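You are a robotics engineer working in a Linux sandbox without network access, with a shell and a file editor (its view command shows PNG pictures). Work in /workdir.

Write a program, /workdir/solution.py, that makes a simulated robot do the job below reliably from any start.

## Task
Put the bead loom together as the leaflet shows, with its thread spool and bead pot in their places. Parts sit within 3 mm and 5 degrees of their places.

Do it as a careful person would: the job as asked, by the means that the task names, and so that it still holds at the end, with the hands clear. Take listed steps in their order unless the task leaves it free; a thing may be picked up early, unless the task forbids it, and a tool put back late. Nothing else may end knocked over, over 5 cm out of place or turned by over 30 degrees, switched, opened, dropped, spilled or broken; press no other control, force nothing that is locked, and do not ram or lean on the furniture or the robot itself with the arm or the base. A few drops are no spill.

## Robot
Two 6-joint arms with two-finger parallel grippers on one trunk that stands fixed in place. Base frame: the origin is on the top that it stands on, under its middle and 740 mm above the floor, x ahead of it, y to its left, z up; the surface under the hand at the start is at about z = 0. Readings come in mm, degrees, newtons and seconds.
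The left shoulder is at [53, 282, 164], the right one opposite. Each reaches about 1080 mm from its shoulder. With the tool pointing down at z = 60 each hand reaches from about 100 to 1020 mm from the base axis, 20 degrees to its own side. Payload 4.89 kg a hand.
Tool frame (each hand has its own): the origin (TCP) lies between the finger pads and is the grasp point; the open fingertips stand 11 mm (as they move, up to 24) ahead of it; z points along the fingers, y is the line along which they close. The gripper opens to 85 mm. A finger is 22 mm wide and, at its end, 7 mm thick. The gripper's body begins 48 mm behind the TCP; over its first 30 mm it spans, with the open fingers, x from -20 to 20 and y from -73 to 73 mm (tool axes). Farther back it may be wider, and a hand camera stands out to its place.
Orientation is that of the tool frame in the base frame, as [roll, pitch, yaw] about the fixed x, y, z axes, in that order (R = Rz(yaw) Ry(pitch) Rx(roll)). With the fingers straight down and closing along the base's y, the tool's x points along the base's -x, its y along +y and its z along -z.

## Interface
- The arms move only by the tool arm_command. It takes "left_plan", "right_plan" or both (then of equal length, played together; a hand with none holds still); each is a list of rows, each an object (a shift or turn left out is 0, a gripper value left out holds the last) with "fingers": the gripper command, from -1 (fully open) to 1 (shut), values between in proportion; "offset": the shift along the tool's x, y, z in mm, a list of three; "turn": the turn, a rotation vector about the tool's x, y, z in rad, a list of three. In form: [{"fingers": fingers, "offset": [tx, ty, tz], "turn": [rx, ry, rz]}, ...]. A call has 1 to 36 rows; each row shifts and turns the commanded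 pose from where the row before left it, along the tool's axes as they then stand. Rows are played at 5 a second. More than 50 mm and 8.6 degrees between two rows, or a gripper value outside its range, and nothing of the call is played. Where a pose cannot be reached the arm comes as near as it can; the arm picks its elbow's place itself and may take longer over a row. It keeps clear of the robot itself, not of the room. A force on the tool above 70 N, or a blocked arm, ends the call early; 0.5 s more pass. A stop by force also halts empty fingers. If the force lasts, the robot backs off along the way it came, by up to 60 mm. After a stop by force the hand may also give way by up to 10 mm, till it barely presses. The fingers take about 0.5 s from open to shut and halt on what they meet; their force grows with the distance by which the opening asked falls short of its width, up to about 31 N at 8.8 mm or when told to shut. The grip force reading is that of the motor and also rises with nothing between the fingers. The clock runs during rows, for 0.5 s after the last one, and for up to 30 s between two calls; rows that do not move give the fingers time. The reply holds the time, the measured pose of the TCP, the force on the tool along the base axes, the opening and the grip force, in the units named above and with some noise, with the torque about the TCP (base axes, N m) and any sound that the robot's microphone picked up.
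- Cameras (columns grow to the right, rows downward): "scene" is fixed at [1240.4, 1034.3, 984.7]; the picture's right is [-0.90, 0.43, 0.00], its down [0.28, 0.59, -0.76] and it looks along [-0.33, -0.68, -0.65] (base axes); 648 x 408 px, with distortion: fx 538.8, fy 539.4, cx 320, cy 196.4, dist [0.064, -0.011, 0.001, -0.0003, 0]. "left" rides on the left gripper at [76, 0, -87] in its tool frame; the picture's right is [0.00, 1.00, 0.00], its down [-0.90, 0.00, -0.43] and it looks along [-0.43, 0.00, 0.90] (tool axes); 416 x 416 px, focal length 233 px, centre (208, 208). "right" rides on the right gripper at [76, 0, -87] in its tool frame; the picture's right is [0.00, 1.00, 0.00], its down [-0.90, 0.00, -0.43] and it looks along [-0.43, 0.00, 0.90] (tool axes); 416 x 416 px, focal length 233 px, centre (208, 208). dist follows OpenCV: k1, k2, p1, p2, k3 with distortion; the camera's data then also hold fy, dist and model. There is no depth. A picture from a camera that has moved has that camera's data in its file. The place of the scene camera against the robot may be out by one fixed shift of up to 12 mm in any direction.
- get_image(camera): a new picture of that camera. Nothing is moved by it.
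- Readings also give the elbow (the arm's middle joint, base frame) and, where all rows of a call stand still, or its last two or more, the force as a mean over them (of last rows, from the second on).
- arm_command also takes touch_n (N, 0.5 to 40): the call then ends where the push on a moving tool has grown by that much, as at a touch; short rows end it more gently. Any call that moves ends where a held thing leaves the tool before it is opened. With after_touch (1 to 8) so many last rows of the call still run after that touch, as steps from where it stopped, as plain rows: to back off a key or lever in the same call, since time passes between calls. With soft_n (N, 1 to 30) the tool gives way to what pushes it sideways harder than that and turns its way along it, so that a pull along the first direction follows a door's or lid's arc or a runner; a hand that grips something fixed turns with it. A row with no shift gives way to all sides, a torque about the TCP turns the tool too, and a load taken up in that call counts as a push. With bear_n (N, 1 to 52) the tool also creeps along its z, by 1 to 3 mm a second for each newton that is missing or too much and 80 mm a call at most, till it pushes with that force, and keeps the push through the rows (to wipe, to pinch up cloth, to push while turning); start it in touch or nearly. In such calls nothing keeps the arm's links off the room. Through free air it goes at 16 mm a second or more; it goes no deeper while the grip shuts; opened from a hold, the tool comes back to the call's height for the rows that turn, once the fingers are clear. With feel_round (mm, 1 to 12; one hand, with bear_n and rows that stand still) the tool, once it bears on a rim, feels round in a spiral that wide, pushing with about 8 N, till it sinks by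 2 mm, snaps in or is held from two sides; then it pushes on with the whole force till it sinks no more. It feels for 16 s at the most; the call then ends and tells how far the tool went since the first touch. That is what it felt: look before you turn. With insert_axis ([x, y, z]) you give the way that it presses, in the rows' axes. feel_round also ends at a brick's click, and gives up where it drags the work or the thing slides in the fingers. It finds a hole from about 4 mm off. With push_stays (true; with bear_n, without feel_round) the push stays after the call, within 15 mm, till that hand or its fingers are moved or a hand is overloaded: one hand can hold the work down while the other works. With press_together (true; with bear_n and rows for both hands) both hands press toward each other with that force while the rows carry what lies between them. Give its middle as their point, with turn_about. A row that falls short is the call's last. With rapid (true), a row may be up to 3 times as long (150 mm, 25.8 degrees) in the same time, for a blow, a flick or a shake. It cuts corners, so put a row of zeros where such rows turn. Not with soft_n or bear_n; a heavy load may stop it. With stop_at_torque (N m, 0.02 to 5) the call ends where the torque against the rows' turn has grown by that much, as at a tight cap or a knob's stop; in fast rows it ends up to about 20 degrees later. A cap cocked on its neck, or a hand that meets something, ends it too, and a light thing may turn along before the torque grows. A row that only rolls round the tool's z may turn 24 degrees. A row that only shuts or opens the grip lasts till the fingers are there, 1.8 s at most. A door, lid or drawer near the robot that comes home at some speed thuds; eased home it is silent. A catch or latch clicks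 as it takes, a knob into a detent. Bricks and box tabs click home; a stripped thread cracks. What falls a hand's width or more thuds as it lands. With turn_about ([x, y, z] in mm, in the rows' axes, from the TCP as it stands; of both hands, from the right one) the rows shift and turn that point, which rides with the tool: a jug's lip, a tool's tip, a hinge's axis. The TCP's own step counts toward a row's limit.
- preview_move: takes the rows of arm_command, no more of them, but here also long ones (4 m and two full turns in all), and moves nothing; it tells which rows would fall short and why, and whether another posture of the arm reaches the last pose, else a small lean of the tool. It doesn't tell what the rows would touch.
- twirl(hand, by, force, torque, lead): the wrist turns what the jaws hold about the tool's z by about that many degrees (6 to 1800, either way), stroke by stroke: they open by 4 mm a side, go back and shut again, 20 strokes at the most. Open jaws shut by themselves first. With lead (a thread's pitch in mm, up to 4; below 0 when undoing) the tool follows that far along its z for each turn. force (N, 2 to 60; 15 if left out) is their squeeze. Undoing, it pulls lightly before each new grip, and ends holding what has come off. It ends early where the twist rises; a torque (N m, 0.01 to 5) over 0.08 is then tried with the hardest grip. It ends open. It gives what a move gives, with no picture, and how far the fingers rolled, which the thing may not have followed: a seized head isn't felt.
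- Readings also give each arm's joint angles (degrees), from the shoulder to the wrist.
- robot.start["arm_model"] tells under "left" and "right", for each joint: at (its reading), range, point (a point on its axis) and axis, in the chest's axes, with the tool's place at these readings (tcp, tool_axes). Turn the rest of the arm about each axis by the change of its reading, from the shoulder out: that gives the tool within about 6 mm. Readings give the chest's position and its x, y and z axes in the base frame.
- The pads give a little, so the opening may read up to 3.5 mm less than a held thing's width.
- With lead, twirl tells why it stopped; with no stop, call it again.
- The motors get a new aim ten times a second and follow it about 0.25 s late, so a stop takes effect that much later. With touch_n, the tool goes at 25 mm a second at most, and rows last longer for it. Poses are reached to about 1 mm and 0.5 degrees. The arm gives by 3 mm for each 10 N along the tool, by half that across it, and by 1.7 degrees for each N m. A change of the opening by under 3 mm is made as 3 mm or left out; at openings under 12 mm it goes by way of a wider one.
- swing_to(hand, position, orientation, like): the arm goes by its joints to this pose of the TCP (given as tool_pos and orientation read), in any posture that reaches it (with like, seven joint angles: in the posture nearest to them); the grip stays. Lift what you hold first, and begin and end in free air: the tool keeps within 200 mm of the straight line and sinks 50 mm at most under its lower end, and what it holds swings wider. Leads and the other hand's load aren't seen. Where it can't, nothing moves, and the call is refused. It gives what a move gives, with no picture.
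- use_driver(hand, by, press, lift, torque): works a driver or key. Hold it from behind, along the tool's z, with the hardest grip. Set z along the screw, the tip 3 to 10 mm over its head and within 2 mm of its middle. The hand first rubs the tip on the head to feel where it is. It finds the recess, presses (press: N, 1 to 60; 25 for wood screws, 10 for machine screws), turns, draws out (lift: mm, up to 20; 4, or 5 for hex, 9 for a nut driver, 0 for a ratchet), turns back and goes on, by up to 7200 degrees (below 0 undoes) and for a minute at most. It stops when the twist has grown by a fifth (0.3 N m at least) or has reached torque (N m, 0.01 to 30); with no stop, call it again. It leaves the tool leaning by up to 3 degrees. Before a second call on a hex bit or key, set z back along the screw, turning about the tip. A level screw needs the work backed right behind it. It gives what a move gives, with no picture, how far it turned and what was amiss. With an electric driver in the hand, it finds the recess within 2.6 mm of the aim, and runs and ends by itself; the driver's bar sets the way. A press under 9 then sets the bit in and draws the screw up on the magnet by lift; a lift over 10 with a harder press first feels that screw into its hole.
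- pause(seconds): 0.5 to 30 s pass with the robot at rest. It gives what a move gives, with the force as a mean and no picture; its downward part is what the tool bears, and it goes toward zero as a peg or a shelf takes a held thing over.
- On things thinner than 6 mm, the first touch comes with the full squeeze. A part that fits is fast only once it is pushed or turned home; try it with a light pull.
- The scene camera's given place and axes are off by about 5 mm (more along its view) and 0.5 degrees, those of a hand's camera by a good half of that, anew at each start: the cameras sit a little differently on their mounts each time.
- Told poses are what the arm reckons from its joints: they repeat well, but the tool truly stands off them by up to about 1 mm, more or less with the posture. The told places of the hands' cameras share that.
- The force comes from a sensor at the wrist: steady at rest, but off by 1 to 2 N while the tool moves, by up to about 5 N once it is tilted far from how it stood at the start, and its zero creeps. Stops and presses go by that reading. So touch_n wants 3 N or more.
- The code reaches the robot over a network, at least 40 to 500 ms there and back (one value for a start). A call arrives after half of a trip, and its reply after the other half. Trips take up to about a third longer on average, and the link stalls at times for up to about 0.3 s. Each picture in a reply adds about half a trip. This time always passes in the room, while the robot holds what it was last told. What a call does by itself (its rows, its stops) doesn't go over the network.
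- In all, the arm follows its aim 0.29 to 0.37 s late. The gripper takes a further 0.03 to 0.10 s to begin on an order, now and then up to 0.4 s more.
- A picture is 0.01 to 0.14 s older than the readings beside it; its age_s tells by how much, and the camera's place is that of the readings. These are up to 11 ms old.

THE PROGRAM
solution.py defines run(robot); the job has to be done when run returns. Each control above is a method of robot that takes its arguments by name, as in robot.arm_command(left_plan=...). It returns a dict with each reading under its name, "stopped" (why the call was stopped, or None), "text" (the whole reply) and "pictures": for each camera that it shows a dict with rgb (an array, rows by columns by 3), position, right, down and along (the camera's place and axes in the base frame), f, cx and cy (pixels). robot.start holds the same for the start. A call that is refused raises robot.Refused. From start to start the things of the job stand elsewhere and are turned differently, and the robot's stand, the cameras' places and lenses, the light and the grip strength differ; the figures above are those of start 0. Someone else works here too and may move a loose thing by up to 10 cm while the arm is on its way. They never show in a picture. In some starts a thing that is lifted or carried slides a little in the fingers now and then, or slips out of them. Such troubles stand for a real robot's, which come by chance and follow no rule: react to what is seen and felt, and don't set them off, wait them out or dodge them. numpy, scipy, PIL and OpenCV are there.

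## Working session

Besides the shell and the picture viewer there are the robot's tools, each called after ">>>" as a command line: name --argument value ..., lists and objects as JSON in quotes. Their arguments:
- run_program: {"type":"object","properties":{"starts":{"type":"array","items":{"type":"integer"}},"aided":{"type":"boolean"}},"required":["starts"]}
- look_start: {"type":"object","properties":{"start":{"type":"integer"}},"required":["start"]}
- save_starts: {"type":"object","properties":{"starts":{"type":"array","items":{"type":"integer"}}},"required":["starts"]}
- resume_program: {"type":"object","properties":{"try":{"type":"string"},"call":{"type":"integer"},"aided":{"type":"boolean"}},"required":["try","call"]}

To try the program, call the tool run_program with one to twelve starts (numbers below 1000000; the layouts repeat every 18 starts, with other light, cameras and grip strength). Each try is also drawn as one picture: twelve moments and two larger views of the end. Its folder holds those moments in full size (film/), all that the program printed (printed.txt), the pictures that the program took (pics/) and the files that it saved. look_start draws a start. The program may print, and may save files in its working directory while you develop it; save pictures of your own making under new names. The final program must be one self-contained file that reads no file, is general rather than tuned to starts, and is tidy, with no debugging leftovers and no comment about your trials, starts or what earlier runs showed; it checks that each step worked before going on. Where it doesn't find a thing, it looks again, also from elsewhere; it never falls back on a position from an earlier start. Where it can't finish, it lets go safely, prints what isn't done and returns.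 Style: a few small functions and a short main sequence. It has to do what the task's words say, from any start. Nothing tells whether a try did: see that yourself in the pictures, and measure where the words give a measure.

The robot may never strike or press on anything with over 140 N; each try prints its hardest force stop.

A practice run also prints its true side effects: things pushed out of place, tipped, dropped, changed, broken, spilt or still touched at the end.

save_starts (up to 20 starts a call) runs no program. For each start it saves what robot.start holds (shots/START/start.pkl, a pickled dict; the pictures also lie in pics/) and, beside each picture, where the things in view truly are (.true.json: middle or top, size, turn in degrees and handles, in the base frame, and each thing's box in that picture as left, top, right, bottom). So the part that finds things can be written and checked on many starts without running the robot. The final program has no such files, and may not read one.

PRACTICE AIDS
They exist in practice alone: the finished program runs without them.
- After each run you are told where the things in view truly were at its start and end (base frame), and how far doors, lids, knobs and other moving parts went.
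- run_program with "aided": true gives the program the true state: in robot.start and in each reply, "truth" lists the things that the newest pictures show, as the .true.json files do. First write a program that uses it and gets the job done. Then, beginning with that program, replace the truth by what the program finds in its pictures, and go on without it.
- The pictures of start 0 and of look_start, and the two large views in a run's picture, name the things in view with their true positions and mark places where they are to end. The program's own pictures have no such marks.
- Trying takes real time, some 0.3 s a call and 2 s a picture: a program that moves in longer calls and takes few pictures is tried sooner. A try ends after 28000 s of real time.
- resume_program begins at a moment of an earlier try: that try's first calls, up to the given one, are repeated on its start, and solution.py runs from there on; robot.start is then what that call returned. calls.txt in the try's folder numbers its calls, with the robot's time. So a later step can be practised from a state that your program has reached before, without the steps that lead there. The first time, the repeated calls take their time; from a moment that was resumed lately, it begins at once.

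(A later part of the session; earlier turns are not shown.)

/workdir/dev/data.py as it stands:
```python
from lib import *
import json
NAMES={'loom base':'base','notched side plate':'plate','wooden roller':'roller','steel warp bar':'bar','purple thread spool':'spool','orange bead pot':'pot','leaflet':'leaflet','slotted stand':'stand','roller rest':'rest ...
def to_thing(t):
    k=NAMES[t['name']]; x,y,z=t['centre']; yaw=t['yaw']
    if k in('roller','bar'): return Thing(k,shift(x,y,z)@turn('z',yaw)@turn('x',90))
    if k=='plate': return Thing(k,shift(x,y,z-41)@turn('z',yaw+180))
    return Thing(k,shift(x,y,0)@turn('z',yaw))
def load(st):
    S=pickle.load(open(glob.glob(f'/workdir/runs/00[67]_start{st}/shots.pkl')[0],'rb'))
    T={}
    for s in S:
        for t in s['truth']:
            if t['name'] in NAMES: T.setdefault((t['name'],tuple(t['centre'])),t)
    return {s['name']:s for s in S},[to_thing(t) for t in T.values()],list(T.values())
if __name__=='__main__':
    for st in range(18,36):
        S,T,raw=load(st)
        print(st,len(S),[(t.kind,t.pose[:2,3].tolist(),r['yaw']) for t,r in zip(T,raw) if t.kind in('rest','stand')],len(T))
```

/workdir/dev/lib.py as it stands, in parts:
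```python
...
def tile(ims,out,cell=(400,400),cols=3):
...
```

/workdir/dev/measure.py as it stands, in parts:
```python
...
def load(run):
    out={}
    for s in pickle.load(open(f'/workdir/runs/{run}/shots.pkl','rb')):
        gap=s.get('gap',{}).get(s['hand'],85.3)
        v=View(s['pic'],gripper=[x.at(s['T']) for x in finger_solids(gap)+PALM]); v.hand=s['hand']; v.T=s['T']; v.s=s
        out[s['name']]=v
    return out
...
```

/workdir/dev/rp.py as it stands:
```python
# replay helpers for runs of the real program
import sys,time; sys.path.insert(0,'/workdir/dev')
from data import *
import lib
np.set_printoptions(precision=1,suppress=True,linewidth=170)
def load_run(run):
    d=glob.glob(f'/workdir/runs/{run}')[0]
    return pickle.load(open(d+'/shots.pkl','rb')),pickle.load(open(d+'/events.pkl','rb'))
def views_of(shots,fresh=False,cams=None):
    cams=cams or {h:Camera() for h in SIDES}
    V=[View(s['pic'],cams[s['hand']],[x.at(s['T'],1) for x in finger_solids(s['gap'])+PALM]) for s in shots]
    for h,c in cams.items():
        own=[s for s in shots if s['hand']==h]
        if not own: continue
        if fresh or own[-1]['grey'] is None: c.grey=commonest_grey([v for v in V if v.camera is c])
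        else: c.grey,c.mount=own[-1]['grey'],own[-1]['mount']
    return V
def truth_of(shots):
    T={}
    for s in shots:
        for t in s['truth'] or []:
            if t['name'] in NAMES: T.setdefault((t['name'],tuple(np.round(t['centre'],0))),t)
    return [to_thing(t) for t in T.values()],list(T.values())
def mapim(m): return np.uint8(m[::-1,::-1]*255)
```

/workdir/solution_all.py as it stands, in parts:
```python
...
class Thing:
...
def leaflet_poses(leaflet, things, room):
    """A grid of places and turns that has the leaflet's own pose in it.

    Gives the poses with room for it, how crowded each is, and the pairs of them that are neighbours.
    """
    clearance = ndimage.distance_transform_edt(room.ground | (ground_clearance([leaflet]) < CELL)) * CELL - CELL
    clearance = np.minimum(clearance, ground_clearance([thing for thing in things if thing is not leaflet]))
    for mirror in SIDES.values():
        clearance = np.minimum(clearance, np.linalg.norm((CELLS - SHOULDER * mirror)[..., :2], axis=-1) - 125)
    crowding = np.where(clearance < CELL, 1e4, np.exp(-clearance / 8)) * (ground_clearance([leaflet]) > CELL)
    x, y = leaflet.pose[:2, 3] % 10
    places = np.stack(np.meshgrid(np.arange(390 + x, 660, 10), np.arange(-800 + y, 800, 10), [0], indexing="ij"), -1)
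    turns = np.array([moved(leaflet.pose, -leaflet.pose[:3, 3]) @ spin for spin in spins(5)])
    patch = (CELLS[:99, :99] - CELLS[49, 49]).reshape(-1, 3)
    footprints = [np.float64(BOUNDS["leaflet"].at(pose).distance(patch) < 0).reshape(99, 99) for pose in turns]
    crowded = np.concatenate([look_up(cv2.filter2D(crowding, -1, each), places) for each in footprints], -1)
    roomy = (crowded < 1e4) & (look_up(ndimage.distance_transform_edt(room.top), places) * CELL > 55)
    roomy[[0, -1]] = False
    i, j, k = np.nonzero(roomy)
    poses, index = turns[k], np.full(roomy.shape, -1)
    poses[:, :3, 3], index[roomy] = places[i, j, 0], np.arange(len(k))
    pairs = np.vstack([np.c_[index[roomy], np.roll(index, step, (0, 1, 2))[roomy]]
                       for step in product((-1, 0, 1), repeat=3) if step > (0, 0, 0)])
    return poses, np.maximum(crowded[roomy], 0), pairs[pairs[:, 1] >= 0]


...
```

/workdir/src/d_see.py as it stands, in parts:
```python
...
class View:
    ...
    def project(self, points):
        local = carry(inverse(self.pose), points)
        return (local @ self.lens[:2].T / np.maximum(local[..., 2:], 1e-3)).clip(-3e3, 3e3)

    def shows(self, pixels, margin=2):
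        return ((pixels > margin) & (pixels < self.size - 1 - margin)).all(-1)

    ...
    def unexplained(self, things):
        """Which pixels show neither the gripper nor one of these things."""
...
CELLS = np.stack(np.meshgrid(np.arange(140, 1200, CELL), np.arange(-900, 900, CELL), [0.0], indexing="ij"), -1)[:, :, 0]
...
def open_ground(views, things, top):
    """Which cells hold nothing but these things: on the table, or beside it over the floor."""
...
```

```bash
cd /workdir; dev/lg.py '022*'
```

```text
===== 022_start84 
310 [survey ] | 312 plate r 0.3 f10.7 h-0.8 | 348 plate r 0.4 f11.4 h0.2 | 377 plate r 2.5 f10.0 h0.3 | 419 plate r 4.0 +shove1 | 438 plate r 4.0 h0.5 | 463 spool r 0.3 f18.0 h0.2 | 501 pot l 2.3 h0.2 | 525 roller l 1.3 f18.3 h11.2 <553 is_down 0.51 [(0.), (0.)]> h0.5 <562 SETBACK the roller does not go in> | 625 [survey ] | 633 roller l 2.2 f17.4 h-0.0 | 685 roller l 2.9 +shove1 | 703 roller l 2.9 h1.0 | 739 bar l 3.7 h0.5 | 764 bar l 4.3 h0.6 | 851 [survey ] <856 END>
===== 022_start85 
296 [survey ] | 303 plate r 0.3 f11.8 h0.1 | 338 plate r 0.3 f11.0 h0.5 | 369 plate r 1.5 f10.7 h0.6 | 391 plate r 4.3 h-0.5 | 416 spool r 2.3 h0.4 | 441 pot l 1.1 +shove1 | 459 pot l 1.1 h0.0 | 478 roller l 1.3 h-0.2 | 525 roller l 14.2 +shove1 | 572 roller l 11.9 h0.2 | 593 roller l 5.2 +shove1 | 613 roller l 5.2 h0.0 | 642 bar l 3.8 h1.2 | 667 bar l 5.7 h0.2 | 735 [survey ] <738 END>
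===== 022_start86 
298 [survey roller:2.9,0.1,-5.0/-0.4!!] | 306 plate r 0.4 f11.7 h0.7 | 339 plate l 3.0 +shove1 | 359 plate l 3.0 f11.1 h0.6 | 384 plate l 4.6 h-0.1 | 405 plate r 3.6 +shove1 | 420 plate r 3.6 f9.5 h-0.3 | 452 spool r 1.0 h1.3 | 475 pot l 1.0 f5.7 h-0.2 | 504 roller l 1.2 +shove1 | 523 roller l 1.2 h0.2 | 545 roller l 2.4 h0.5 | 571 bar l 3.7 h0.9 | 593 bar l 4.4 h0.7 | 680 [survey ] <688 END>
===== 022_start87 
307 [survey ] | 311 plate r 0.3 f11.9 h0.1 | 353 plate r 0.3 [aiming plate:-3.8,-2.9,21.9/0.3t18!!] [aiming plate:-3.0,-3.5,21.6/0.2t18!!] h28.8 <379 is_down 0.92 [(0.), (0.)]> [released plate:-5.4,-4.0,-6.0/-0.0t16!!] | 443 [survey plate:-1.0,-0.2,0.5/0.0t16] | 446 plate r 0.2 [grip plate:0.5,0.8,0.4/0.5t16] h0.2 | 473 plate r 1.6 [aiming plate:2.7,3.4,23.0/0.1t11!!] [aiming plate:3.1,3.9,23.2/0.1t12!!] h30.2 <492 is_down 0.81 [(0.), (0.)]> [aiming plate:0.8,4.4,22.8/0.2t12!!] [aiming plate:0.8,4.6,23.3/0.2t12!!] h28.2 <505 SETBACK the plate does not go in> | 567 [survey ] | 569 plate r 1.5 f11.8 h0.6 | 606 plate r 3.7 h-0.3 | 634 spool r 0.3 f29.7 h0.0 | 665 pot l 0.3 +shove1 | 686 pot l 0.3 h0.8 | 711 roller l 4.7 h1.8 | 741 roller l 15.4 h0.3 | 769 bar l 5.9 h0.4 | 794 bar l 6.2 +shove1 | 811 bar l 6.2 h-0.0 | 867 [survey ] <871 END>
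===== 022_start88 
313 [survey roller:2.2,-0.9,-5.0/-0.1!!] | 316 plate r 0.3 h-0.1 | 345 plate r 1.2 f10.4 h1.1 | 369 plate r 1.6 f11.5 h1.3 | 394 plate r 1.3 +shove2 | 415 plate r 1.3 +shove1 | 430 plate r 1.3 f9.8 h0.5 | 459 spool r 1.1 f31.1 h1.4 | 480 pot l 1.1 +shove1 | 501 pot l 1.1 f5.8 h0.3 | 533 roller l 1.3 h0.7 | 561 roller l 1.8 h-0.1 | 581 bar l 3.7 h-0.5 | 614 bar l 3.9 f11.3 h5.8 [released bar:3.2,-1.6,-4.5/-0.3!!] | 686 [survey ] | 748 [survey bar:1.9,-1.5,-4.5/-0.5!!] <752 END>
===== 022_start89 
292 [survey ] | 301 plate r 0.6 [aiming plate:-0.4,-2.1,4.8/0.4t4!!] f14.0 h5.6 | 379 [survey ] | 382 plate r 3.5 +shove1 | 404 plate r 3.5 h0.5 | 429 plate r 5.5 h14.9 <447 is_down 0.57 [(0.), (0.)]> h4.4 <458 SETBACK the plate does not go in> | 501 [survey ] | 504 plate l 0.0 +shove1 | 525 plate l 0.0 f11.7 h-0.2 | 559 plate l 5.6 [aiming plate:-0.4,-0.3,6.0/-0.1!!] [aiming plate:0.1,-0.3,6.6/0.3!!] h17.2 <578 is_down 0.35 [(0.), (0.)]> [aiming plate:0.1,-0.5,6.6/-0.1!!] [aiming plate:0.3,-0.4,6.4/0.4!!] h6.2 <590 SETBACK the plate does not go in> | 660 [survey ] | 663 plate l 4.9 f10.8 h0.2 | 701 spool r 1.3 <715 SETBACK the spool slipped out of the fingers> | 768 [survey ] | 772 pot r 0.8 f3.1 h3.5 | 853 [survey ] | 860 roller r 1.7 h0.7 | 892 roller l 1.7 h0.4 | 916 bar l 4.2 h0.8 | 941 bar l 9.8 h0.6 | 1022 [survey ] <1026 END>
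===== 022_start95 
270 [survey ] | 280 plate r 0.3 h0.9 <309 SETBACK the right arm has no free way> | 363 [survey ] | 367 plate r 0.0 f9.7 h0.4 | 401 plate r 1.5 h1.2 | 427 plate r 2.8 f9.8 h-0.0 | 452 plate l 5.4 +shove1 | 472 plate l 5.4 f10.6 h0.8 | 501 spool l 0.0 f30.5 h0.1 | 528 pot l 0.0 f6.1 h0.3 | 557 roller l 1.3 h0.2 | 579 roller l 4.5 h-0.1 | 608 bar l 3.7 h1.2 | 639 bar l 7.7 h0.5 | 709 [survey ] <714 END>
===== 022_start96 
311 [survey ] | 316 plate r 0.3 f13.0 h1.1 | 359 plate r 0.3 f11.9 h0.2 | 392 plate r 0.5 f9.2 h0.2 | 416 plate r 2.2 +shove1 | 434 plate r 2.2 f9.3 h0.2 | 474 spool r 0.0 | 482 spool r 0.0 f31.1 h1.1 | 513 pot r 2.3 h0.8 | 536 roller r 7.0 h0.4 | 564 roller l 11.0 +shove1 <576 SETBACK the leaflet did not get to its place> | 652 [survey leaflet:-8.0,-11.1,0.0/0.2!!] | 658 roller l 11.1 f10.8 h2.1 | 710 bar l 4.0 h-0.2 | 735 bar l 4.6 h-0.5 | 816 [survey leaflet:-8.0,-11.1,0.0/0.2!!] | 864 [survey ] | 904 [survey ] <908 END>
```

```bash
cd /workdir && sed -n '/^ 614 ==== PLAN/,/AUDIT released/p' runs/022_start88/log.txt | grep -v "    fit base" | sed 's/np.float64//;s/array//g;s/stopped in row.*/STOP/' | cut -c1-200; grep -E "locate bar" runs/022_start88/log.txt | tail -4; grep -A1 "feel_round" runs/022_start88/printed.txt | head; echo; sed -n '/^ 564 ==== PLAN/,/SETBACK/p' runs/022_start96/log.txt | sed 's/np.float64//;s/array//g' | cut -c1-240; grep "locate leaflet" runs/022_start96/log.txt
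```

```text
 614 ==== PLAN bar ('left', (3.9), ([824.7, 395.5,   6. ]), ([824.9, -78.5,  82.5]), ([-0., -0., -1.]), ([ 0.1, -0.2, -1. ])) []
 615 left 604.1 2 {} [756.5 100.8 157.9] 26.1 [0.9, -0.2, -0.6] 
 617 left 612.1 39 {} [824.8 387.3  83.2] 26.1 [-0.3, -0.4, 0.6] 
 618 left 613.4 39 {} [825.  395.8  81.1] 26.1 [0.1, -0.2, 0.0] 
 618 shot 56
 618     fit bar [824.3 396.3   6. ] 0.68 [0.4]
 619     fit bar [824.3 396.3   6. ] 0.68 [0.4]
 619     fit bar [824.3 396.4   6. ] 0.68 [0.4]
 619     fit bar [819.6 406.8   6. ] 0.32 [0.1]
 619     fit bar [827.7 388.5   6. ] 0.33 [0.2]
 619   locate bar 0.87 [824.3 396.3   6.   90.    0.   25.6]
 619 AUDIT before grip bar:1.3,-1.7,0.0/-0.4
 619 left 614.8 2 {} [824.1 396.6  71.5] 26.1 [-0.1, -0.1, -0.2] 
 620 left 618.2 13 {'touch_n': 4} [823.7 395.8  26.6] 26.1 [-0.2, 0.6, 0.7] 
 621 left 619.5 2 {} [823.7 395.8  26.8] 12.1 [0.2, 0.4, 0.9] 
 622 left 622.3 10 {} [823.9 395.6  64.2] 12.1 [-0.2, -0.3, -0.7] 
 623 left 624.0 5 {} [813.  394.4 109. ] 12.1 [-0.1, -0.2, -1.1] 
 625 left 629.0 21 {} [809.  -67.8 194.1] 12.1 [-0.7, -0.7, -0.8] 
 626 left 630.8 5 {} [824.  -74.4 141.5] 12.1 [-0.9, -0.1, -0.9] 
 627 left 631.9 2 {'touch_n': 4} [823.6 -74.9 141.1] 12.1 [-0.8, 0.2, -1.2] 
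 627 shot 57
 627     fit bar [825.3 -79.4 121.1] 0.67 [0.2]
 628   locate base 0.92 [791.7  11.9   0.    0.    0.  -69.3]
 628 AUDIT aiming bar:-1.7,-1.4,0.1/-0.0 base:1.7,-1.1,0.0/-0.3
 629 left 634.4 7 {'touch_n': 4} [824.  -73.6 121.3] 12.1 [-0.5, -1.0, -1.1] 
 629 shot 58
 629     fit bar [825.6 -77.6 101.2] 0.72 [0.2]
 632   locate base 0.87 [791.4  11.5   0.    0.    0.  -69.3]
 632 AUDIT aiming bar:-1.4,-1.6,0.2/0.4 base:1.4,-1.5,0.0/-0.3
 632 left 636.5 2 {} [823.2 -73.2 120.6] 12.1 [-0.3, -0.7, -1.5] 
 634 left 638.4 17 {'touch_n': 4} [823.5 -73.  113.8] 12.1 [-0.1, 0.3, 0.5] STOP
 634 first touch 11.3
 648 left 655.4 2 {'bear_n': 3, 'feel_round': 4, 'insert_axis': [0.006981260297961551, 0.1736439459833311, 0.9847837539419456]} [816.3 -76.5 108.3] 12.1 [0.3, 1.0, -0.1] STOP
 648 height 5.8
 649 left 656.7 2 {} [816.4 -76.5 108.3] 26.1 [0.3, 0.4, -0.8] 
 650 left 659.3 9 {} [811.  -68.5 162.6] 26.1 [-0.4, 0.1, -1.3] 
 650 shot 59
 651   locate base 0.84 [791.5  10.8   0.    0.    0.  -69.3]
 651     fit bar [823.9 -78.8  84. ] 0.79 [0.3]
 651     fit bar [823.1 -79.5  82.5] 0.68 [0.3]
 651   locate bar 0.92 [823.1 -79.5  82.5 -89.8  80.  -70. ]
 651 AUDIT released bar:3.2,-1.6,-4.5/-0.3!!
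 686   locate bar 0.98 [756.3 100.   82.2  89.8  -0.  -69.6]
 686   locate bar 1.09 [822.2 -78.7  86.2  95.   -0.  -69.2]
 748   locate bar 1.05 [756.6 100.3  83.2  90.    0.  -69.7]
 748   locate bar 1.02 [822.5 -78.1  86.5  94.4  -0.  -68.9]

 564 ==== PLAN roller ('left', (11.0), ([1002.2,   50.9,   11.5]), ([861.2,  46.4,  56. ]), ([ 0.3, -0.2, -0.9]), ([ 0.2, -0.1, -1. ])) [('left', ([414.6, 454.8]))]
 567 right 483.6 19 {} [ 399.7 -558.7  451.1] 36.3 [0.2, -0.6, -0.3] 
 567 left 485.2 2 {} [399.7 558.1 450.8] 44.7 [0.6, 0.4, -0.3] 
 568 left 489.4 17 {} [637.7 135.  314. ] 44.7 [-0.2, -0.5, -0.2] 
 569 shot 45
 569 AUDIT before pinch leaflet:-0.0,-0.2,0.0/0.0
 569 left 491.6 6 {} [618.2 134.5 280.3] 44.7 [0.0, -0.9, 0.0] 
 570 left 495.0 13 {'touch_n': 4} [595.9 135.1 240.4] 44.7 [-0.2, -0.8, -0.1] 
 571 left 496.6 2 {} [596.2 135.  240.8] 2.7 [0.8, -0.9, 1.2] 
 572 left 498.8 7 {} [595.3 134.8 252.3] 2.7 [-0.5, -0.7, -3.1] 
 575 left 506.8 38 {} [409.8 497.2 257. ] 3.9 [16.6, 12.1, 4.9] 
 575 left 508.0 38 {} [407.3 499.7 257.6] 4.5 [19.9, 13.8, 6.8] 
 576 left 509.5 11 {'touch_n': 5} [408.9 500.5 257.1] 3.9 [6.1, 4.3, -3.2] stopped in row 4 (left hand): the force on the tool changed by as much as was asked; the commanded pose now li
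 576 SETBACK the leaflet did not get to its place
 607   locate leaflet 0.75 [ 409.4 -566.7    0.     0.     0.    -5. ]
 627   locate leaflet 0.31 [434.8 482.3  27.    2.1  -3.2  19.1]
 803   locate leaflet 0.91 [ 539.7 -337.2    0.     0.     0.    85.3]
 804   locate leaflet 0.36 [430.9 481.8  27.    2.1  -3.2  19.5]
 850   locate leaflet 0.94 [ 539.3 -337.4    0.     0.     0.    85.3]
 851   locate leaflet 0.4 [434.  480.7  27.    2.1  -3.2  19.1]
 899   locate leaflet 0.9 [ 539.2 -337.5    0.     0.     0.    85.3]
 900   locate leaflet 0.82 [434.6 477.8   0.    0.    0.   18.4]
```

View /workdir/runs/022_start96/film.png

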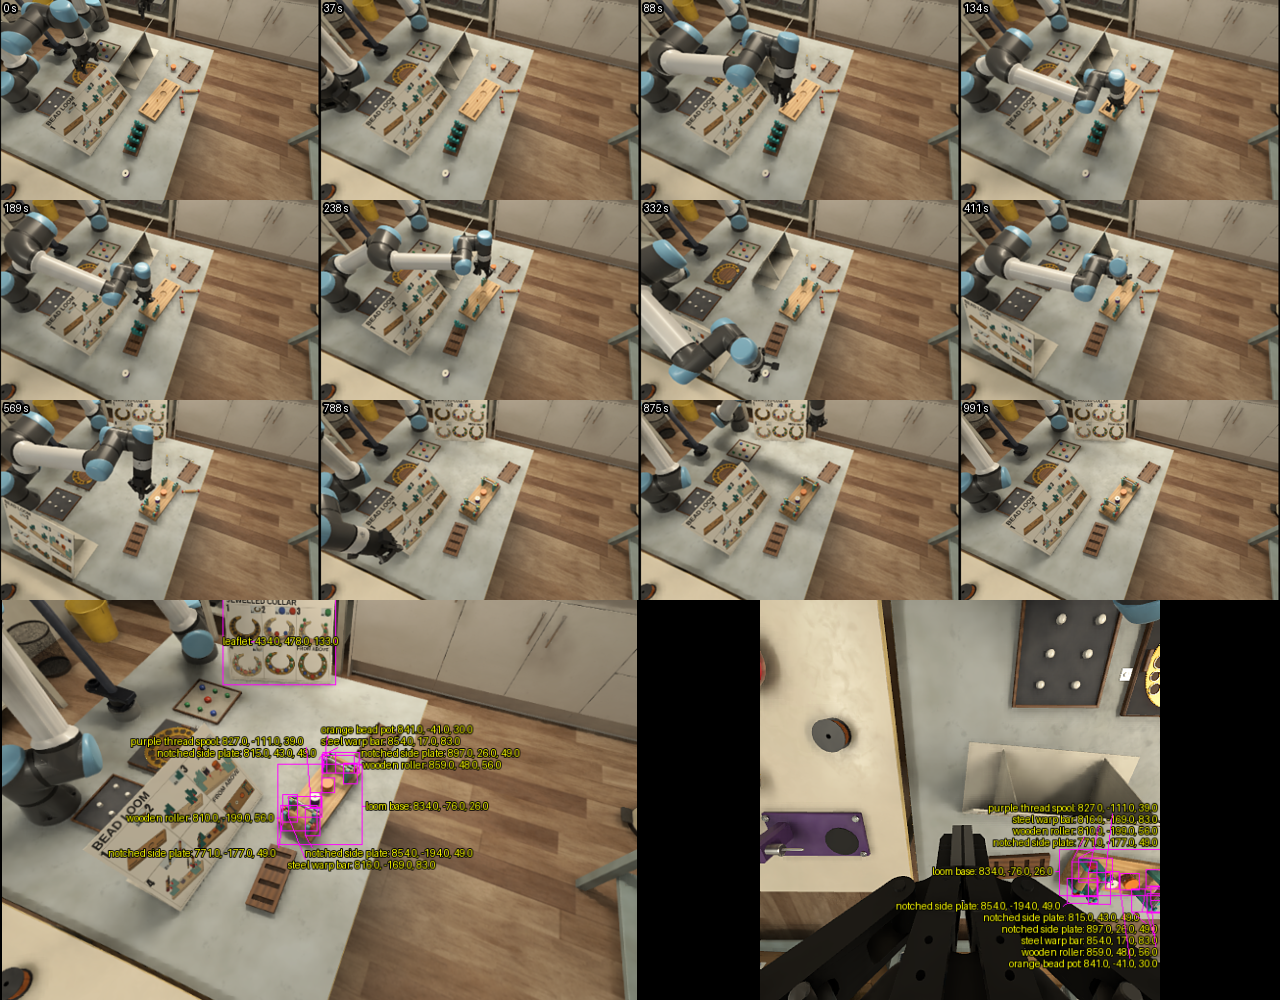

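```bash
cd /workdir && export OMP_NUM_THREADS=1; cat > dev/g1.py <<'E'
# ground maps over a top view
import sys; sys.path.insert(0,'/workdir/dev')
from rp import *
lib.note=lambda *a:None
ims=[]
for run in sys.argv[1:]:
    S,E=load_run(run); e=[e for e in E if e['tag']=='survey'][0]; n=e['shot']
    V=views_of(S[:n]+S[n:n+1],False); V=views_of(S)[:n]
    things=[Thing(*t) for t in e['things']]; top=e['top']; ground=open_ground(V,things,top)
    acc=np.zeros(CELLS.shape[:2]+(3,)); cnt=np.zeros(CELLS.shape[:2])
    for v in V:
        px=v.project(CELLS); x,y=np.int32(px.round().clip(0,v.size-1)).transpose(2,0,1); sh=v.shows(px)&v.unexplained(things)[y,x]
        acc+=(v.rgb*(160/v.camera.grey))[y,x]*sh[...,None]; cnt+=sh
    im=np.uint8((acc/np.maximum(cnt,1)[...,None]).clip(0,255))[::-1,::-1,::-1]; im=cv2.resize(im,None,fx=3,fy=3,interpolation=cv2.INTER_LINEAR)
    g=cv2.resize(mapim(ground),None,fx=3,fy=3,interpolation=0); cs,_=cv2.findContours(g,cv2.RETR_LIST,cv2.CHAIN_APPROX_NONE); cv2.drawContours(im,cs,-1,(0,0,255),1)
    ims.append(im[330:])
lib.tile(ims,'/workdir/v/a.png',(720,204) if len(ims)>2 else (1080,306),2 if len(ims)>2 else 1)
E
python3 dev/g1.py 022_start96 020_start78; python3 - <<'E'
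import pickle
S=pickle.load(open('/workdir/runs/022_start96/shots.pkl','rb'))
T={}
for s in S:
    for t in s['truth']:
        if t['centre'][0]<400 and 'gem' not in t['name']: T[t['name']]=(t['centre'],t['size'],t['yaw'])
for k,v in T.items(): print(k,v)
E
```

```text
brass collar ([263.0, -90.0, 24.0], [189.0, 167.0, 11.0], -90.0)
small stone tray ([250.0, -352.0, 6.0], [190.0, 200.0, 12.0], -90.0)
```

View /workdir/v/a.png

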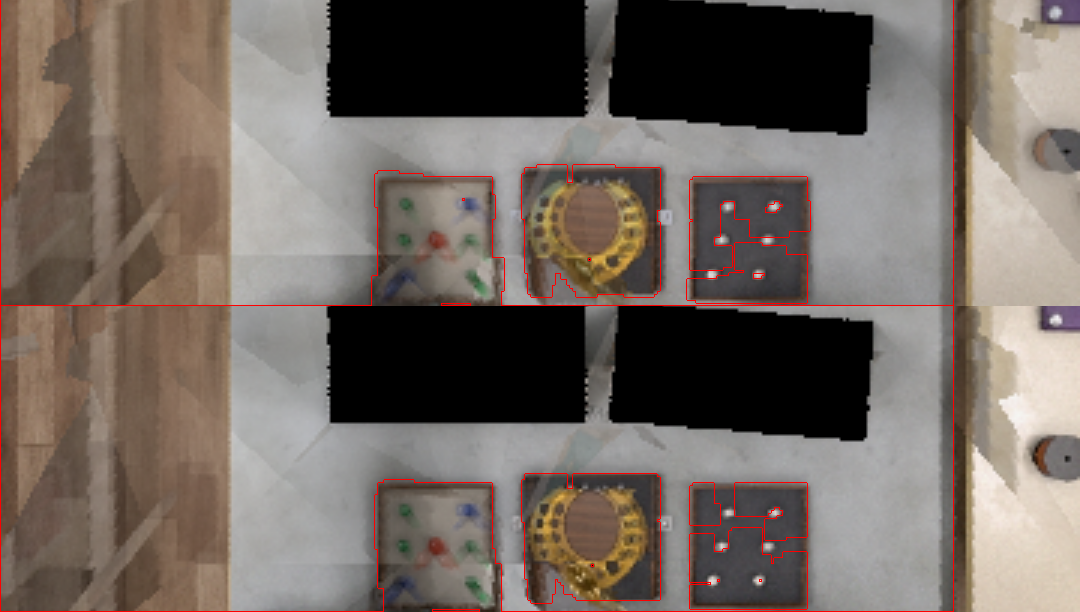

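```bash
cd /workdir; wc -l src/*; cat src/g_job.py
```

```text
  186 src/a_geo.py
  157 src/b_kit.py
   70 src/c_arm.py
  484 src/d_see.py
   85 src/d_wroom.py
  241 src/e_plan.py
  104 src/e_shove.py
  115 src/f_hand.py
  292 src/g_job.py
 1734 total


# ---------------------------------------------------------------- the job

PARKED = (400, -560, 450, 0, 0)      # x, y, z, turn and lean of the right hand; the left one mirrors it
LOOKOUTS = [(450, -260, 450, 0, 0), (480, -520, 430, 0, 15), (720, -560, 310, 35, -20), (820, -560, 310, 100, -20),
            (820, -200, 310, 100, -20), (720, -30, 310, 35, -20), (820, -300, 310, -100, -20)]


def hover(side, x, y, z, yaw, lean):
    mirror = SIDES[side][1]
    return shift(x, mirror * y, z) @ turn("z", mirror * yaw) @ turn("y", lean) @ DOWN


class Job:
    def __init__(self, robot):
        self.hands, self.room = {side: Hand(robot, side) for side in SIDES}, Room()
        self.chance = np.random.default_rng(0)
        self.busy = None        # the hand that is out over the table
        self.homes = {}         # where each leaflet stood before it was first moved
        self.failed = []        # transfers that did not work out
        self.missed = []        # kinds and poses of things that did not show from close by
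        self.looks = 0

    def use(self, side):
        """Parks the other hand, so that this one has the table to itself."""
        if self.busy and self.busy.side != side:
            self.park()
        self.busy = self.hands[side]
        return self.busy

    def park(self):
        if self.busy:
            self.busy.travel(hover(self.busy.side, *PARKED), self.room.things)
        self.busy = None

    def look_round(self, side):
        """Pictures of one half of the table, from other places each time."""
        hand, views = self.use(side), []
        hand.set_gap(0)
        for lookout in LOOKOUTS:
            change = self.chance.uniform(-1, 1, 5) * [30, 50, 0, 20, 0] * (self.looks > 0)
            with suppress(Setback):
                hand.travel(hover(side, *(lookout + change)), self.room.things)
                views.append(hand.view())
        if hand.camera.grey is None:
            hand.camera.grey = commonest_grey(views)
        return views

    def survey(self):
        """Finds out where everything is, looking again while something is missing."""
        views = [self.busy.view()] if self.busy else []
        for _ in range(3):
            views += [view for side in sorted(SIDES, key=lambda side: self.hands[side] is not self.busy)
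                      for view in self.look_round(side)]
            self.looks += 1
            self.room.take_stock(views)
            audit("survey", self.room)
            if not self.room.missing():
                break

    def confirm(self, thing, view):
        """Corrects a thing's pose from close by. One that hardly shows is believed once a survey has found it there again."""
        missed_here = any(kind == thing.kind and max(mismatch(kind, thing.pose, pose)) < 7 for kind, pose in self.missed)
        if not self.room.recheck(thing, [view]) and not missed_here:
            self.missed.append((thing.kind, thing.pose))
            raise Surprise(f"the {thing.kind} is not where it should be")

    def best_transfer(self, parts, targets, options):
        """The cheapest transfer of one of the parts to one of the targets, and the shoves that have to come first."""
        best, limit = (None, []), 30.0
        for (shoves, things), part in product(options, parts):
            transfer = plan_transfer(part, targets, things, self.failed, limit - SHOVE_COST * len(shoves))
            if transfer:
                best, limit = (transfer, shoves), transfer.cost + SHOVE_COST * len(shoves)
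        return best

    def stopovers(self, part, attitudes):
        """Poses in which a part could be set down on the table, at random."""
        room = self.room
        free = room.top if room.ground is None else room.top & room.ground
        clearance = np.minimum(ground_clearance(room.besides(part)), ndimage.distance_transform_edt(free) * CELL)
        spots = CELLS[(clearance > BOUNDS[part.kind].half.max() + 25) & (np.abs(CELLS[..., 0] - 780) < 130)]
        for spot in self.chance.permutation(spots)[:60]:
            yield shift(*spot) @ turn("z", self.chance.uniform(0, 360)) @ self.chance.choice(attitudes)

    def detours(self, part, seats, options):
        """Transfers that set a part down where another grip can take it to a seat, each with the shoves before it."""
        later = [(shoves, [thing for thing in things if thing is not part]) for shoves, things in options]
        for pose in self.stopovers(part, ATTITUDES[part.kind]):
            there, shoves = self.best_transfer([part], [pose], options)
            onward = there and self.best_transfer([Thing(part.kind, pose)], seats, later)[0]
            if onward:
                yield replace(there, cost=there.cost + SHOVE_COST * len(shoves) + onward.cost), shoves

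    def inspect(self, part, view):
        """Corrects the pose of a part, and first that of what it sits in."""
        holder = seat_of(part, self.room.things)[0]
        for thing in [holder, part] if holder else [part]:
            self.confirm(thing, view)

    def take(self, hand, transfer):
        """Takes hold of a part, if it lies as planned. Tells whether it did."""
        part, grip = transfer.part, transfer.grip
        planned, symmetry = part.pose, inverse(part.pose) @ transfer.source
        hand.set_gap(grip.opening)
        hand.travel(transfer.source @ grip.tool @ shift(0, 0, -BACK_OFF), self.room.things)
        self.inspect(part, hand.view())
        audit("before grip", self.room, part)
        if max(mismatch(part.kind, part.pose, planned)) > 7 or seat_of(part, self.room.all("base"))[0]:
            return False
        part.pose = part.pose @ symmetry
        hand.grasp(part, grip)
        return True

    def aim(self, hand, holder):
        """Looks at how the held part lies in the fingers, and at the thing that it is to go into."""
        part, view = hand.held, hand.view()
        part.pose = hand.pose @ inverse(hand.grip.tool)
        merit, pose = locate_held(part, hand.pose, view, self.room.besides(part))
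        if merit > FOUND:
            part.pose = pose
        hand.hold = inverse(hand.pose) @ part.pose
        if holder:
            self.confirm(holder, view)
        audit("aiming", self.room, part, *[holder] * bool(holder))

    def is_down(self, hand, height):
        """Whether the held part is in its seat with the hand this far above its place, as it may slide in the fingers."""
        if height < LOWEST_RIM:
            return True
        part, view = hand.held, hand.view()
        seated, *above = (locate_held(Thing(part.kind, moved(part.pose, -slid * UP)), hand.pose, view, self.room.besides(part))[0]
                          for slid in (height, max(height - ENTRY[part.kind], 0), 0))
        note("  is_down", round(seated, 2), above)
        return seated > max(above)

    def put_down(self, hand, target):
        """Lowers the held part onto a target by touch, feeling for the seat if it is one, and lets go of it there."""
        part, entry = hand.held, ENTRY[hand.held.kind]
        holder = seat_of(Thing(part.kind, target), self.room.things)[0]
        frame = holder or Thing(part.kind, target)
        place = inverse(frame.pose) @ target

        def tool_at(height):
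            return moved(frame.pose @ place, height * UP) @ inverse(hand.hold)

        def height():
            return part.pose[2, 3] - target[2, 3]

        hand.travel(tool_at(RISE[part.kind]), self.room.things)
        for stop in (RISE[part.kind], entry + 5):
            hand.slide(tool_at(stop), 5, touch_n=4)
            self.aim(hand, holder)
        hand.slide(tool_at(height()), 3)
        hand.slide(tool_at(-8), 2, touch_n=4)
        note("first touch", round(height(), 1))
        askew = part.kind == "plate" and height() > entry + 2.5      # it has slid in the fingers, and could wedge
        if holder and height() > 3 and not askew:      # a harder press would turn the part in the fingers
            hand.command([{}, {}], bear_n=3, feel_round=4, insert_axis=(-hand.pose[2, :3]).tolist())
        note("height", round(height(), 1))
        if holder and not self.is_down(hand, height()):
            hand.slide(moved(hand.pose, entry * UP), 5)
            raise Setback(f"the {part.kind} does not go in")
        self.room.in_doubt |= height() > 3
        part.pose = frame.pose @ place
        hand.release(hand.grip.opening, BACK_OFF)

    def set_aside(self, hand, source):
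        """Stands the held part on the table, where it comes straight and can be taken afresh; else back at its source."""
        part = hand.held
        hand.slide(moved(hand.pose, 25 * UP), 5)
        spots = self.stopovers(part, ATTITUDES[part.kind][:1])
        spot = plan_set_down(hand.side, part, hand.grip, spots, self.room.things)
        note("==== ASIDE", spot)
        self.put_down(hand, source if spot is None else spot)

    def transfer(self, transfer):
        """Moves a part to its target and checks it there; a part that does not get there is set aside."""
        hand, part = self.use(transfer.side), transfer.part
        if not self.take(hand, transfer):
            return
        source = part.pose
        try:
            hand.slide(moved(hand.pose, RISE[part.kind] * UP), 6)
            self.put_down(hand, transfer.target)
        except Setback:
            if hand.held:
                self.set_aside(hand, source)
            else:
                part.pose = source
            raise
        self.inspect(part, hand.view())
        audit("released", self.room, part)

    def shove(self, shove):
        """Pinches a leaflet by its top edge and slides it along its way."""
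        hand, leaflet, grip = self.use(shove.side), shove.leaflet, shove.grip
        hand.set_gap(grip.opening)
        hand.travel(leaflet.pose @ grip.tool @ shift(0, 0, -PINCH_BACK_OFF), self.room.things)
        self.homes.setdefault(leaflet, leaflet.pose)
        audit("before pinch", self.room, leaflet, shot=hand)
        hand.grasp(leaflet, grip)
        way = moved(shove.way, SKIM * UP) @ grip.tool
        try:
            hand.slide(moved(hand.pose, SKIM * UP), 4)
            hand.follow(np.vstack([[hand.pose], way[3:]]), 20)
            self.room.in_doubt |= hand.side_load > 4
            hand.slide(moved(way[-1], -(SKIM + 4) * UP), 3, touch_n=5)
        finally:
            leaflet.pose = grounded(leaflet.pose)
        if near(shove.way[-1])(leaflet.pose) > 25:
            raise Setback("the leaflet did not get to its place")
        leaflet.pose = shove.way[-1]
        hand.release(grip.opening, PINCH_BACK_OFF)
        audit("shoved", self.room, leaflet, shot=hand)

    def assemble(self):
        """Takes the next step in building the loom. Tells whether there was one."""
        parts, seats = self.room.open_work()
        if not parts:
            return False
        options = clearings(self.room, self.homes)
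        transfer, shoves = self.best_transfer(parts, seats, options)
        if not transfer:
            detours = [detour for part in parts for detour in islice(self.detours(part, seats, options), 5)]
            transfer, shoves = min(detours, key=lambda detour: detour[0].cost, default=(None, []))
        note("==== PLAN", parts[0].kind, transfer and (transfer.side, round(transfer.cost, 1), transfer.source[:3, 3], transfer.target[:3, 3], (transfer.source @ transfer.grip.tool)[:3, 2], (transfer.target @ transfer.grip.tool)[:3, 2]), [(s.side, s.way[-1][:2, 3]) for s in shoves])
        if shoves:
            self.shove(shoves[0])
        elif transfer:
            try:
                self.transfer(transfer)
            except Setback as setback:
                self.failed += [] if isinstance(setback, Surprise) else [transfer]
                raise
        return bool(transfer)

    def displaced(self, by):
        return [leaflet for leaflet, home in self.homes.items() if near(home)(leaflet.pose) > by]

    def tidy(self):
        """Slides a leaflet back to where it stood, the one moved last if it can. Tells whether there was one."""
        shoves = [plan_shove(leaflet, near(self.homes[leaflet]), self.room.things, self.room) for leaflet in self.displaced(28)[::-1]]
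        shoves = [shove for shove in shoves if shove and near(shove.way[0])(shove.way[-1]) > 12]
        if shoves:
            self.shove(min(shoves, key=lambda shove: near(self.homes[shove.leaflet])(shove.way[-1]) > 25))
        return bool(shoves)

    def let_go(self):
        """Gets the busy hand free: sets down what it still holds, opens and backs away."""
        hand = self.busy
        if hand and hand.held:
            with suppress(Setback):
                hand.slide(moved(hand.pose, -corners_of(hand.held.solids())[:, 2].min() * UP - 5 * UP), 4, touch_n=4)
        if hand:
            with suppress(Setback):
                hand.release(hand.gap + 12, BACK_OFF)

    def persist(self, step, tries):
        """Repeats a step while there is one to take, taking stock anew after each setback."""
        for _ in range(tries):
            try:
                if self.room.in_doubt:
                    self.survey()
                if not step():
                    return
            except Setback as setback:
                print(f"Setback: {setback}.")
                note("SETBACK", setback)
                self.let_go()
                self.room.in_doubt = True

    def undone(self):
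        """What the last look showed to be left to do."""
        room = self.room
        seated = [part.kind for base in room.all("base") for part in room.riders(base)]
        return ([f"{len(places) - seated.count(kind)} x {kind} not in place" for kind, places in PLACES.items()
                 if seated.count(kind) < len(places)] + ["a leaflet is not back in its place"] * bool(self.displaced(45)))


def run(robot):
    job = Job(robot)
    for _ in range(3):
        job.persist(job.assemble, 30)
        job.persist(job.tidy, 10)
        job.room.in_doubt = True
        job.persist(job.park, 3)
        if not job.undone():
            print("The loom is put together.")
            return
    print("Not done:", "; ".join(job.undone()))
```

```bash
cd /workdir; cat src/f_hand.py
```

```text
# ---------------------------------------------------------------- moving

class Setback(Exception):
    """A step did not work out."""


class Surprise(Setback):
    """A step was sound, but a thing slipped or was not where it had been."""


def straight(start, end):
    """Poses along the straight way from one pose to another."""
    return np.array([start @ step_pose(share * step_between(start, end)) for share in np.linspace(0, 1, 9)])


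def rows_along(poses, stride):
    """Rows that lead through closely spaced poses, gently at both ends and by at most stride mm each."""
    steps = np.array([step_between(a, b) for a, b in zip(poses, poses[1:])])
    lengths = np.maximum(np.linalg.norm(steps[:, :3], axis=1), 330 * np.linalg.norm(steps[:, 3:], axis=1))
    ends = np.r_[0, np.cumsum(lengths + 1e-6)]
    count = int(np.ceil(ends[-1] / stride)) + 2 * (ends[-1] > stride)
    speeds = np.minimum(np.minimum(np.arange(count), np.arange(count)[::-1]) + 1, 3)
    stops = np.interp(np.r_[0, np.cumsum(speeds)] / speeds.sum() * ends[-1], ends, np.arange(len(ends)))
    index = np.minimum(stops.astype(int), len(steps) - 1)
    poses = [poses[i] @ step_pose((stop - i) * steps[i]) for i, stop in zip(index, stops)]
    steps = [step_between(a, b).tolist() for a, b in zip(poses, poses[1:])]
    return [{"offset": step[:3], "turn": step[3:]} for step in steps]


class Hand:
    """One arm with its gripper and camera."""

    def __init__(self, robot, side):
        self.robot, self.side, self.reading, self.camera = robot, side, robot.start, Camera()
        self.held = self.grip = self.hold = None      # the thing in the fingers, how it was taken, its pose in the tool's frame

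    @property
    def pose(self):
        return shift(*self.reading[self.side + "_tool_pos"]) @ turn("xyz", *self.reading[self.side + "_orientation"])

    @property
    def gap(self):
        return self.reading[self.side + "_finger_gap"]

    @property
    def side_load(self):
        return np.hypot(*self.reading[self.side + "_force"][:2])

    def command(self, rows, **options):
        """Plays the rows; tells whether they ended at a touch."""
        for first in range(0, len(rows), 36):
            try:
                self.reading = self.robot.arm_command(**{self.side + "_plan": rows[first:first + 36]}, **options)
            except self.robot.Refused as refusal:
                raise Setback(f"the {self.side} arm refused a move: {refusal}")
            note(self.side, self.reading["time"], len(rows), options, self.pose[:3, 3].round(1), self.gap, self.reading[self.side + "_force"], (self.reading["stopped"] or "")[:110])
            stop = self.reading["stopped"] or ""
            if self.held:
                self.held.pose = self.pose @ self.hold
                if self.gap < self.grip.width / 2 or "left the tool" in stop:
                    kind, self.held = self.held.kind, None
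                    raise Surprise(f"the {kind} slipped out of the fingers")
            if "as was asked" in stop:
                return True
            if stop and "feel_round" not in options:
                raise Setback(f"the {self.side} arm {stop}")
        return False

    def follow(self, poses, stride, **options):
        """Moves through closely spaced poses; tells whether it ended at a touch."""
        return self.command(rows_along(poses, stride) + [{}], **options)

    def slide(self, pose, stride=15.0, **options):
        return self.follow(straight(self.pose, pose), stride, **options)

    def travel(self, pose, things):
        """Moves to a pose by a way that is clear of the things."""
        balls = finger_balls(round(self.gap))
        if self.held:
            balls = np.vstack([balls] + [solid.at(self.hold).balls() for solid in SHAPES[self.held.kind]])
        start, end = joints_for(self.side, self.pose, 12), joints_for(self.side, pose, 6)
        others = [thing for thing in things if thing is not self.held]
        route = np.isfinite(start + end).all() and find_route(self.side, start, end, balls, others)
        if not route:
            raise Setback(f"the {self.side} arm has no free way")
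        for a, b in zip([start] + route, route):
            self.follow(arm_at(self.side, joint_line(a, b))[0], 32 if self.held else 45)
        if np.linalg.norm(self.pose[:3, 3] - pose[:3, 3]) > 10:
            raise Setback(f"the {self.side} arm fell short")

    def set_gap(self, gap):
        self.command([{"fingers": float(np.clip(1 - gap / 42.5, -1, 1))}, {}])

    def grasp(self, thing, grip):
        """Moves in on a thing by touch, and shuts the fingers on it."""
        tool = thing.pose @ grip.tool
        self.slide(tool @ shift(0, 0, -45))
        self.slide(tool, 5, touch_n=4)
        if np.linalg.norm(self.pose[:3, 3] - tool[:3, 3]) > 5:
            raise Setback(f"the fingers met something on their way to the {thing.kind}")
        self.set_gap(0)
        if not max(grip.width - 6, 1) < self.gap < grip.width + 3:
            raise Setback(f"the fingers did not shut on the {thing.kind}")
        self.held, self.grip, self.hold = thing, grip, inverse(grip.tool)

    def release(self, opening, back_off):
        self.held = None
        self.set_gap(opening)
        self.slide(self.pose @ shift(0, 0, -back_off), 10)

    def view(self):
        picture = self.robot.get_image(camera=self.side)["pictures"][self.side]
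        return View(picture, self.camera, [solid.at(self.pose, 1) for solid in finger_solids(self.gap) + PALM])
```

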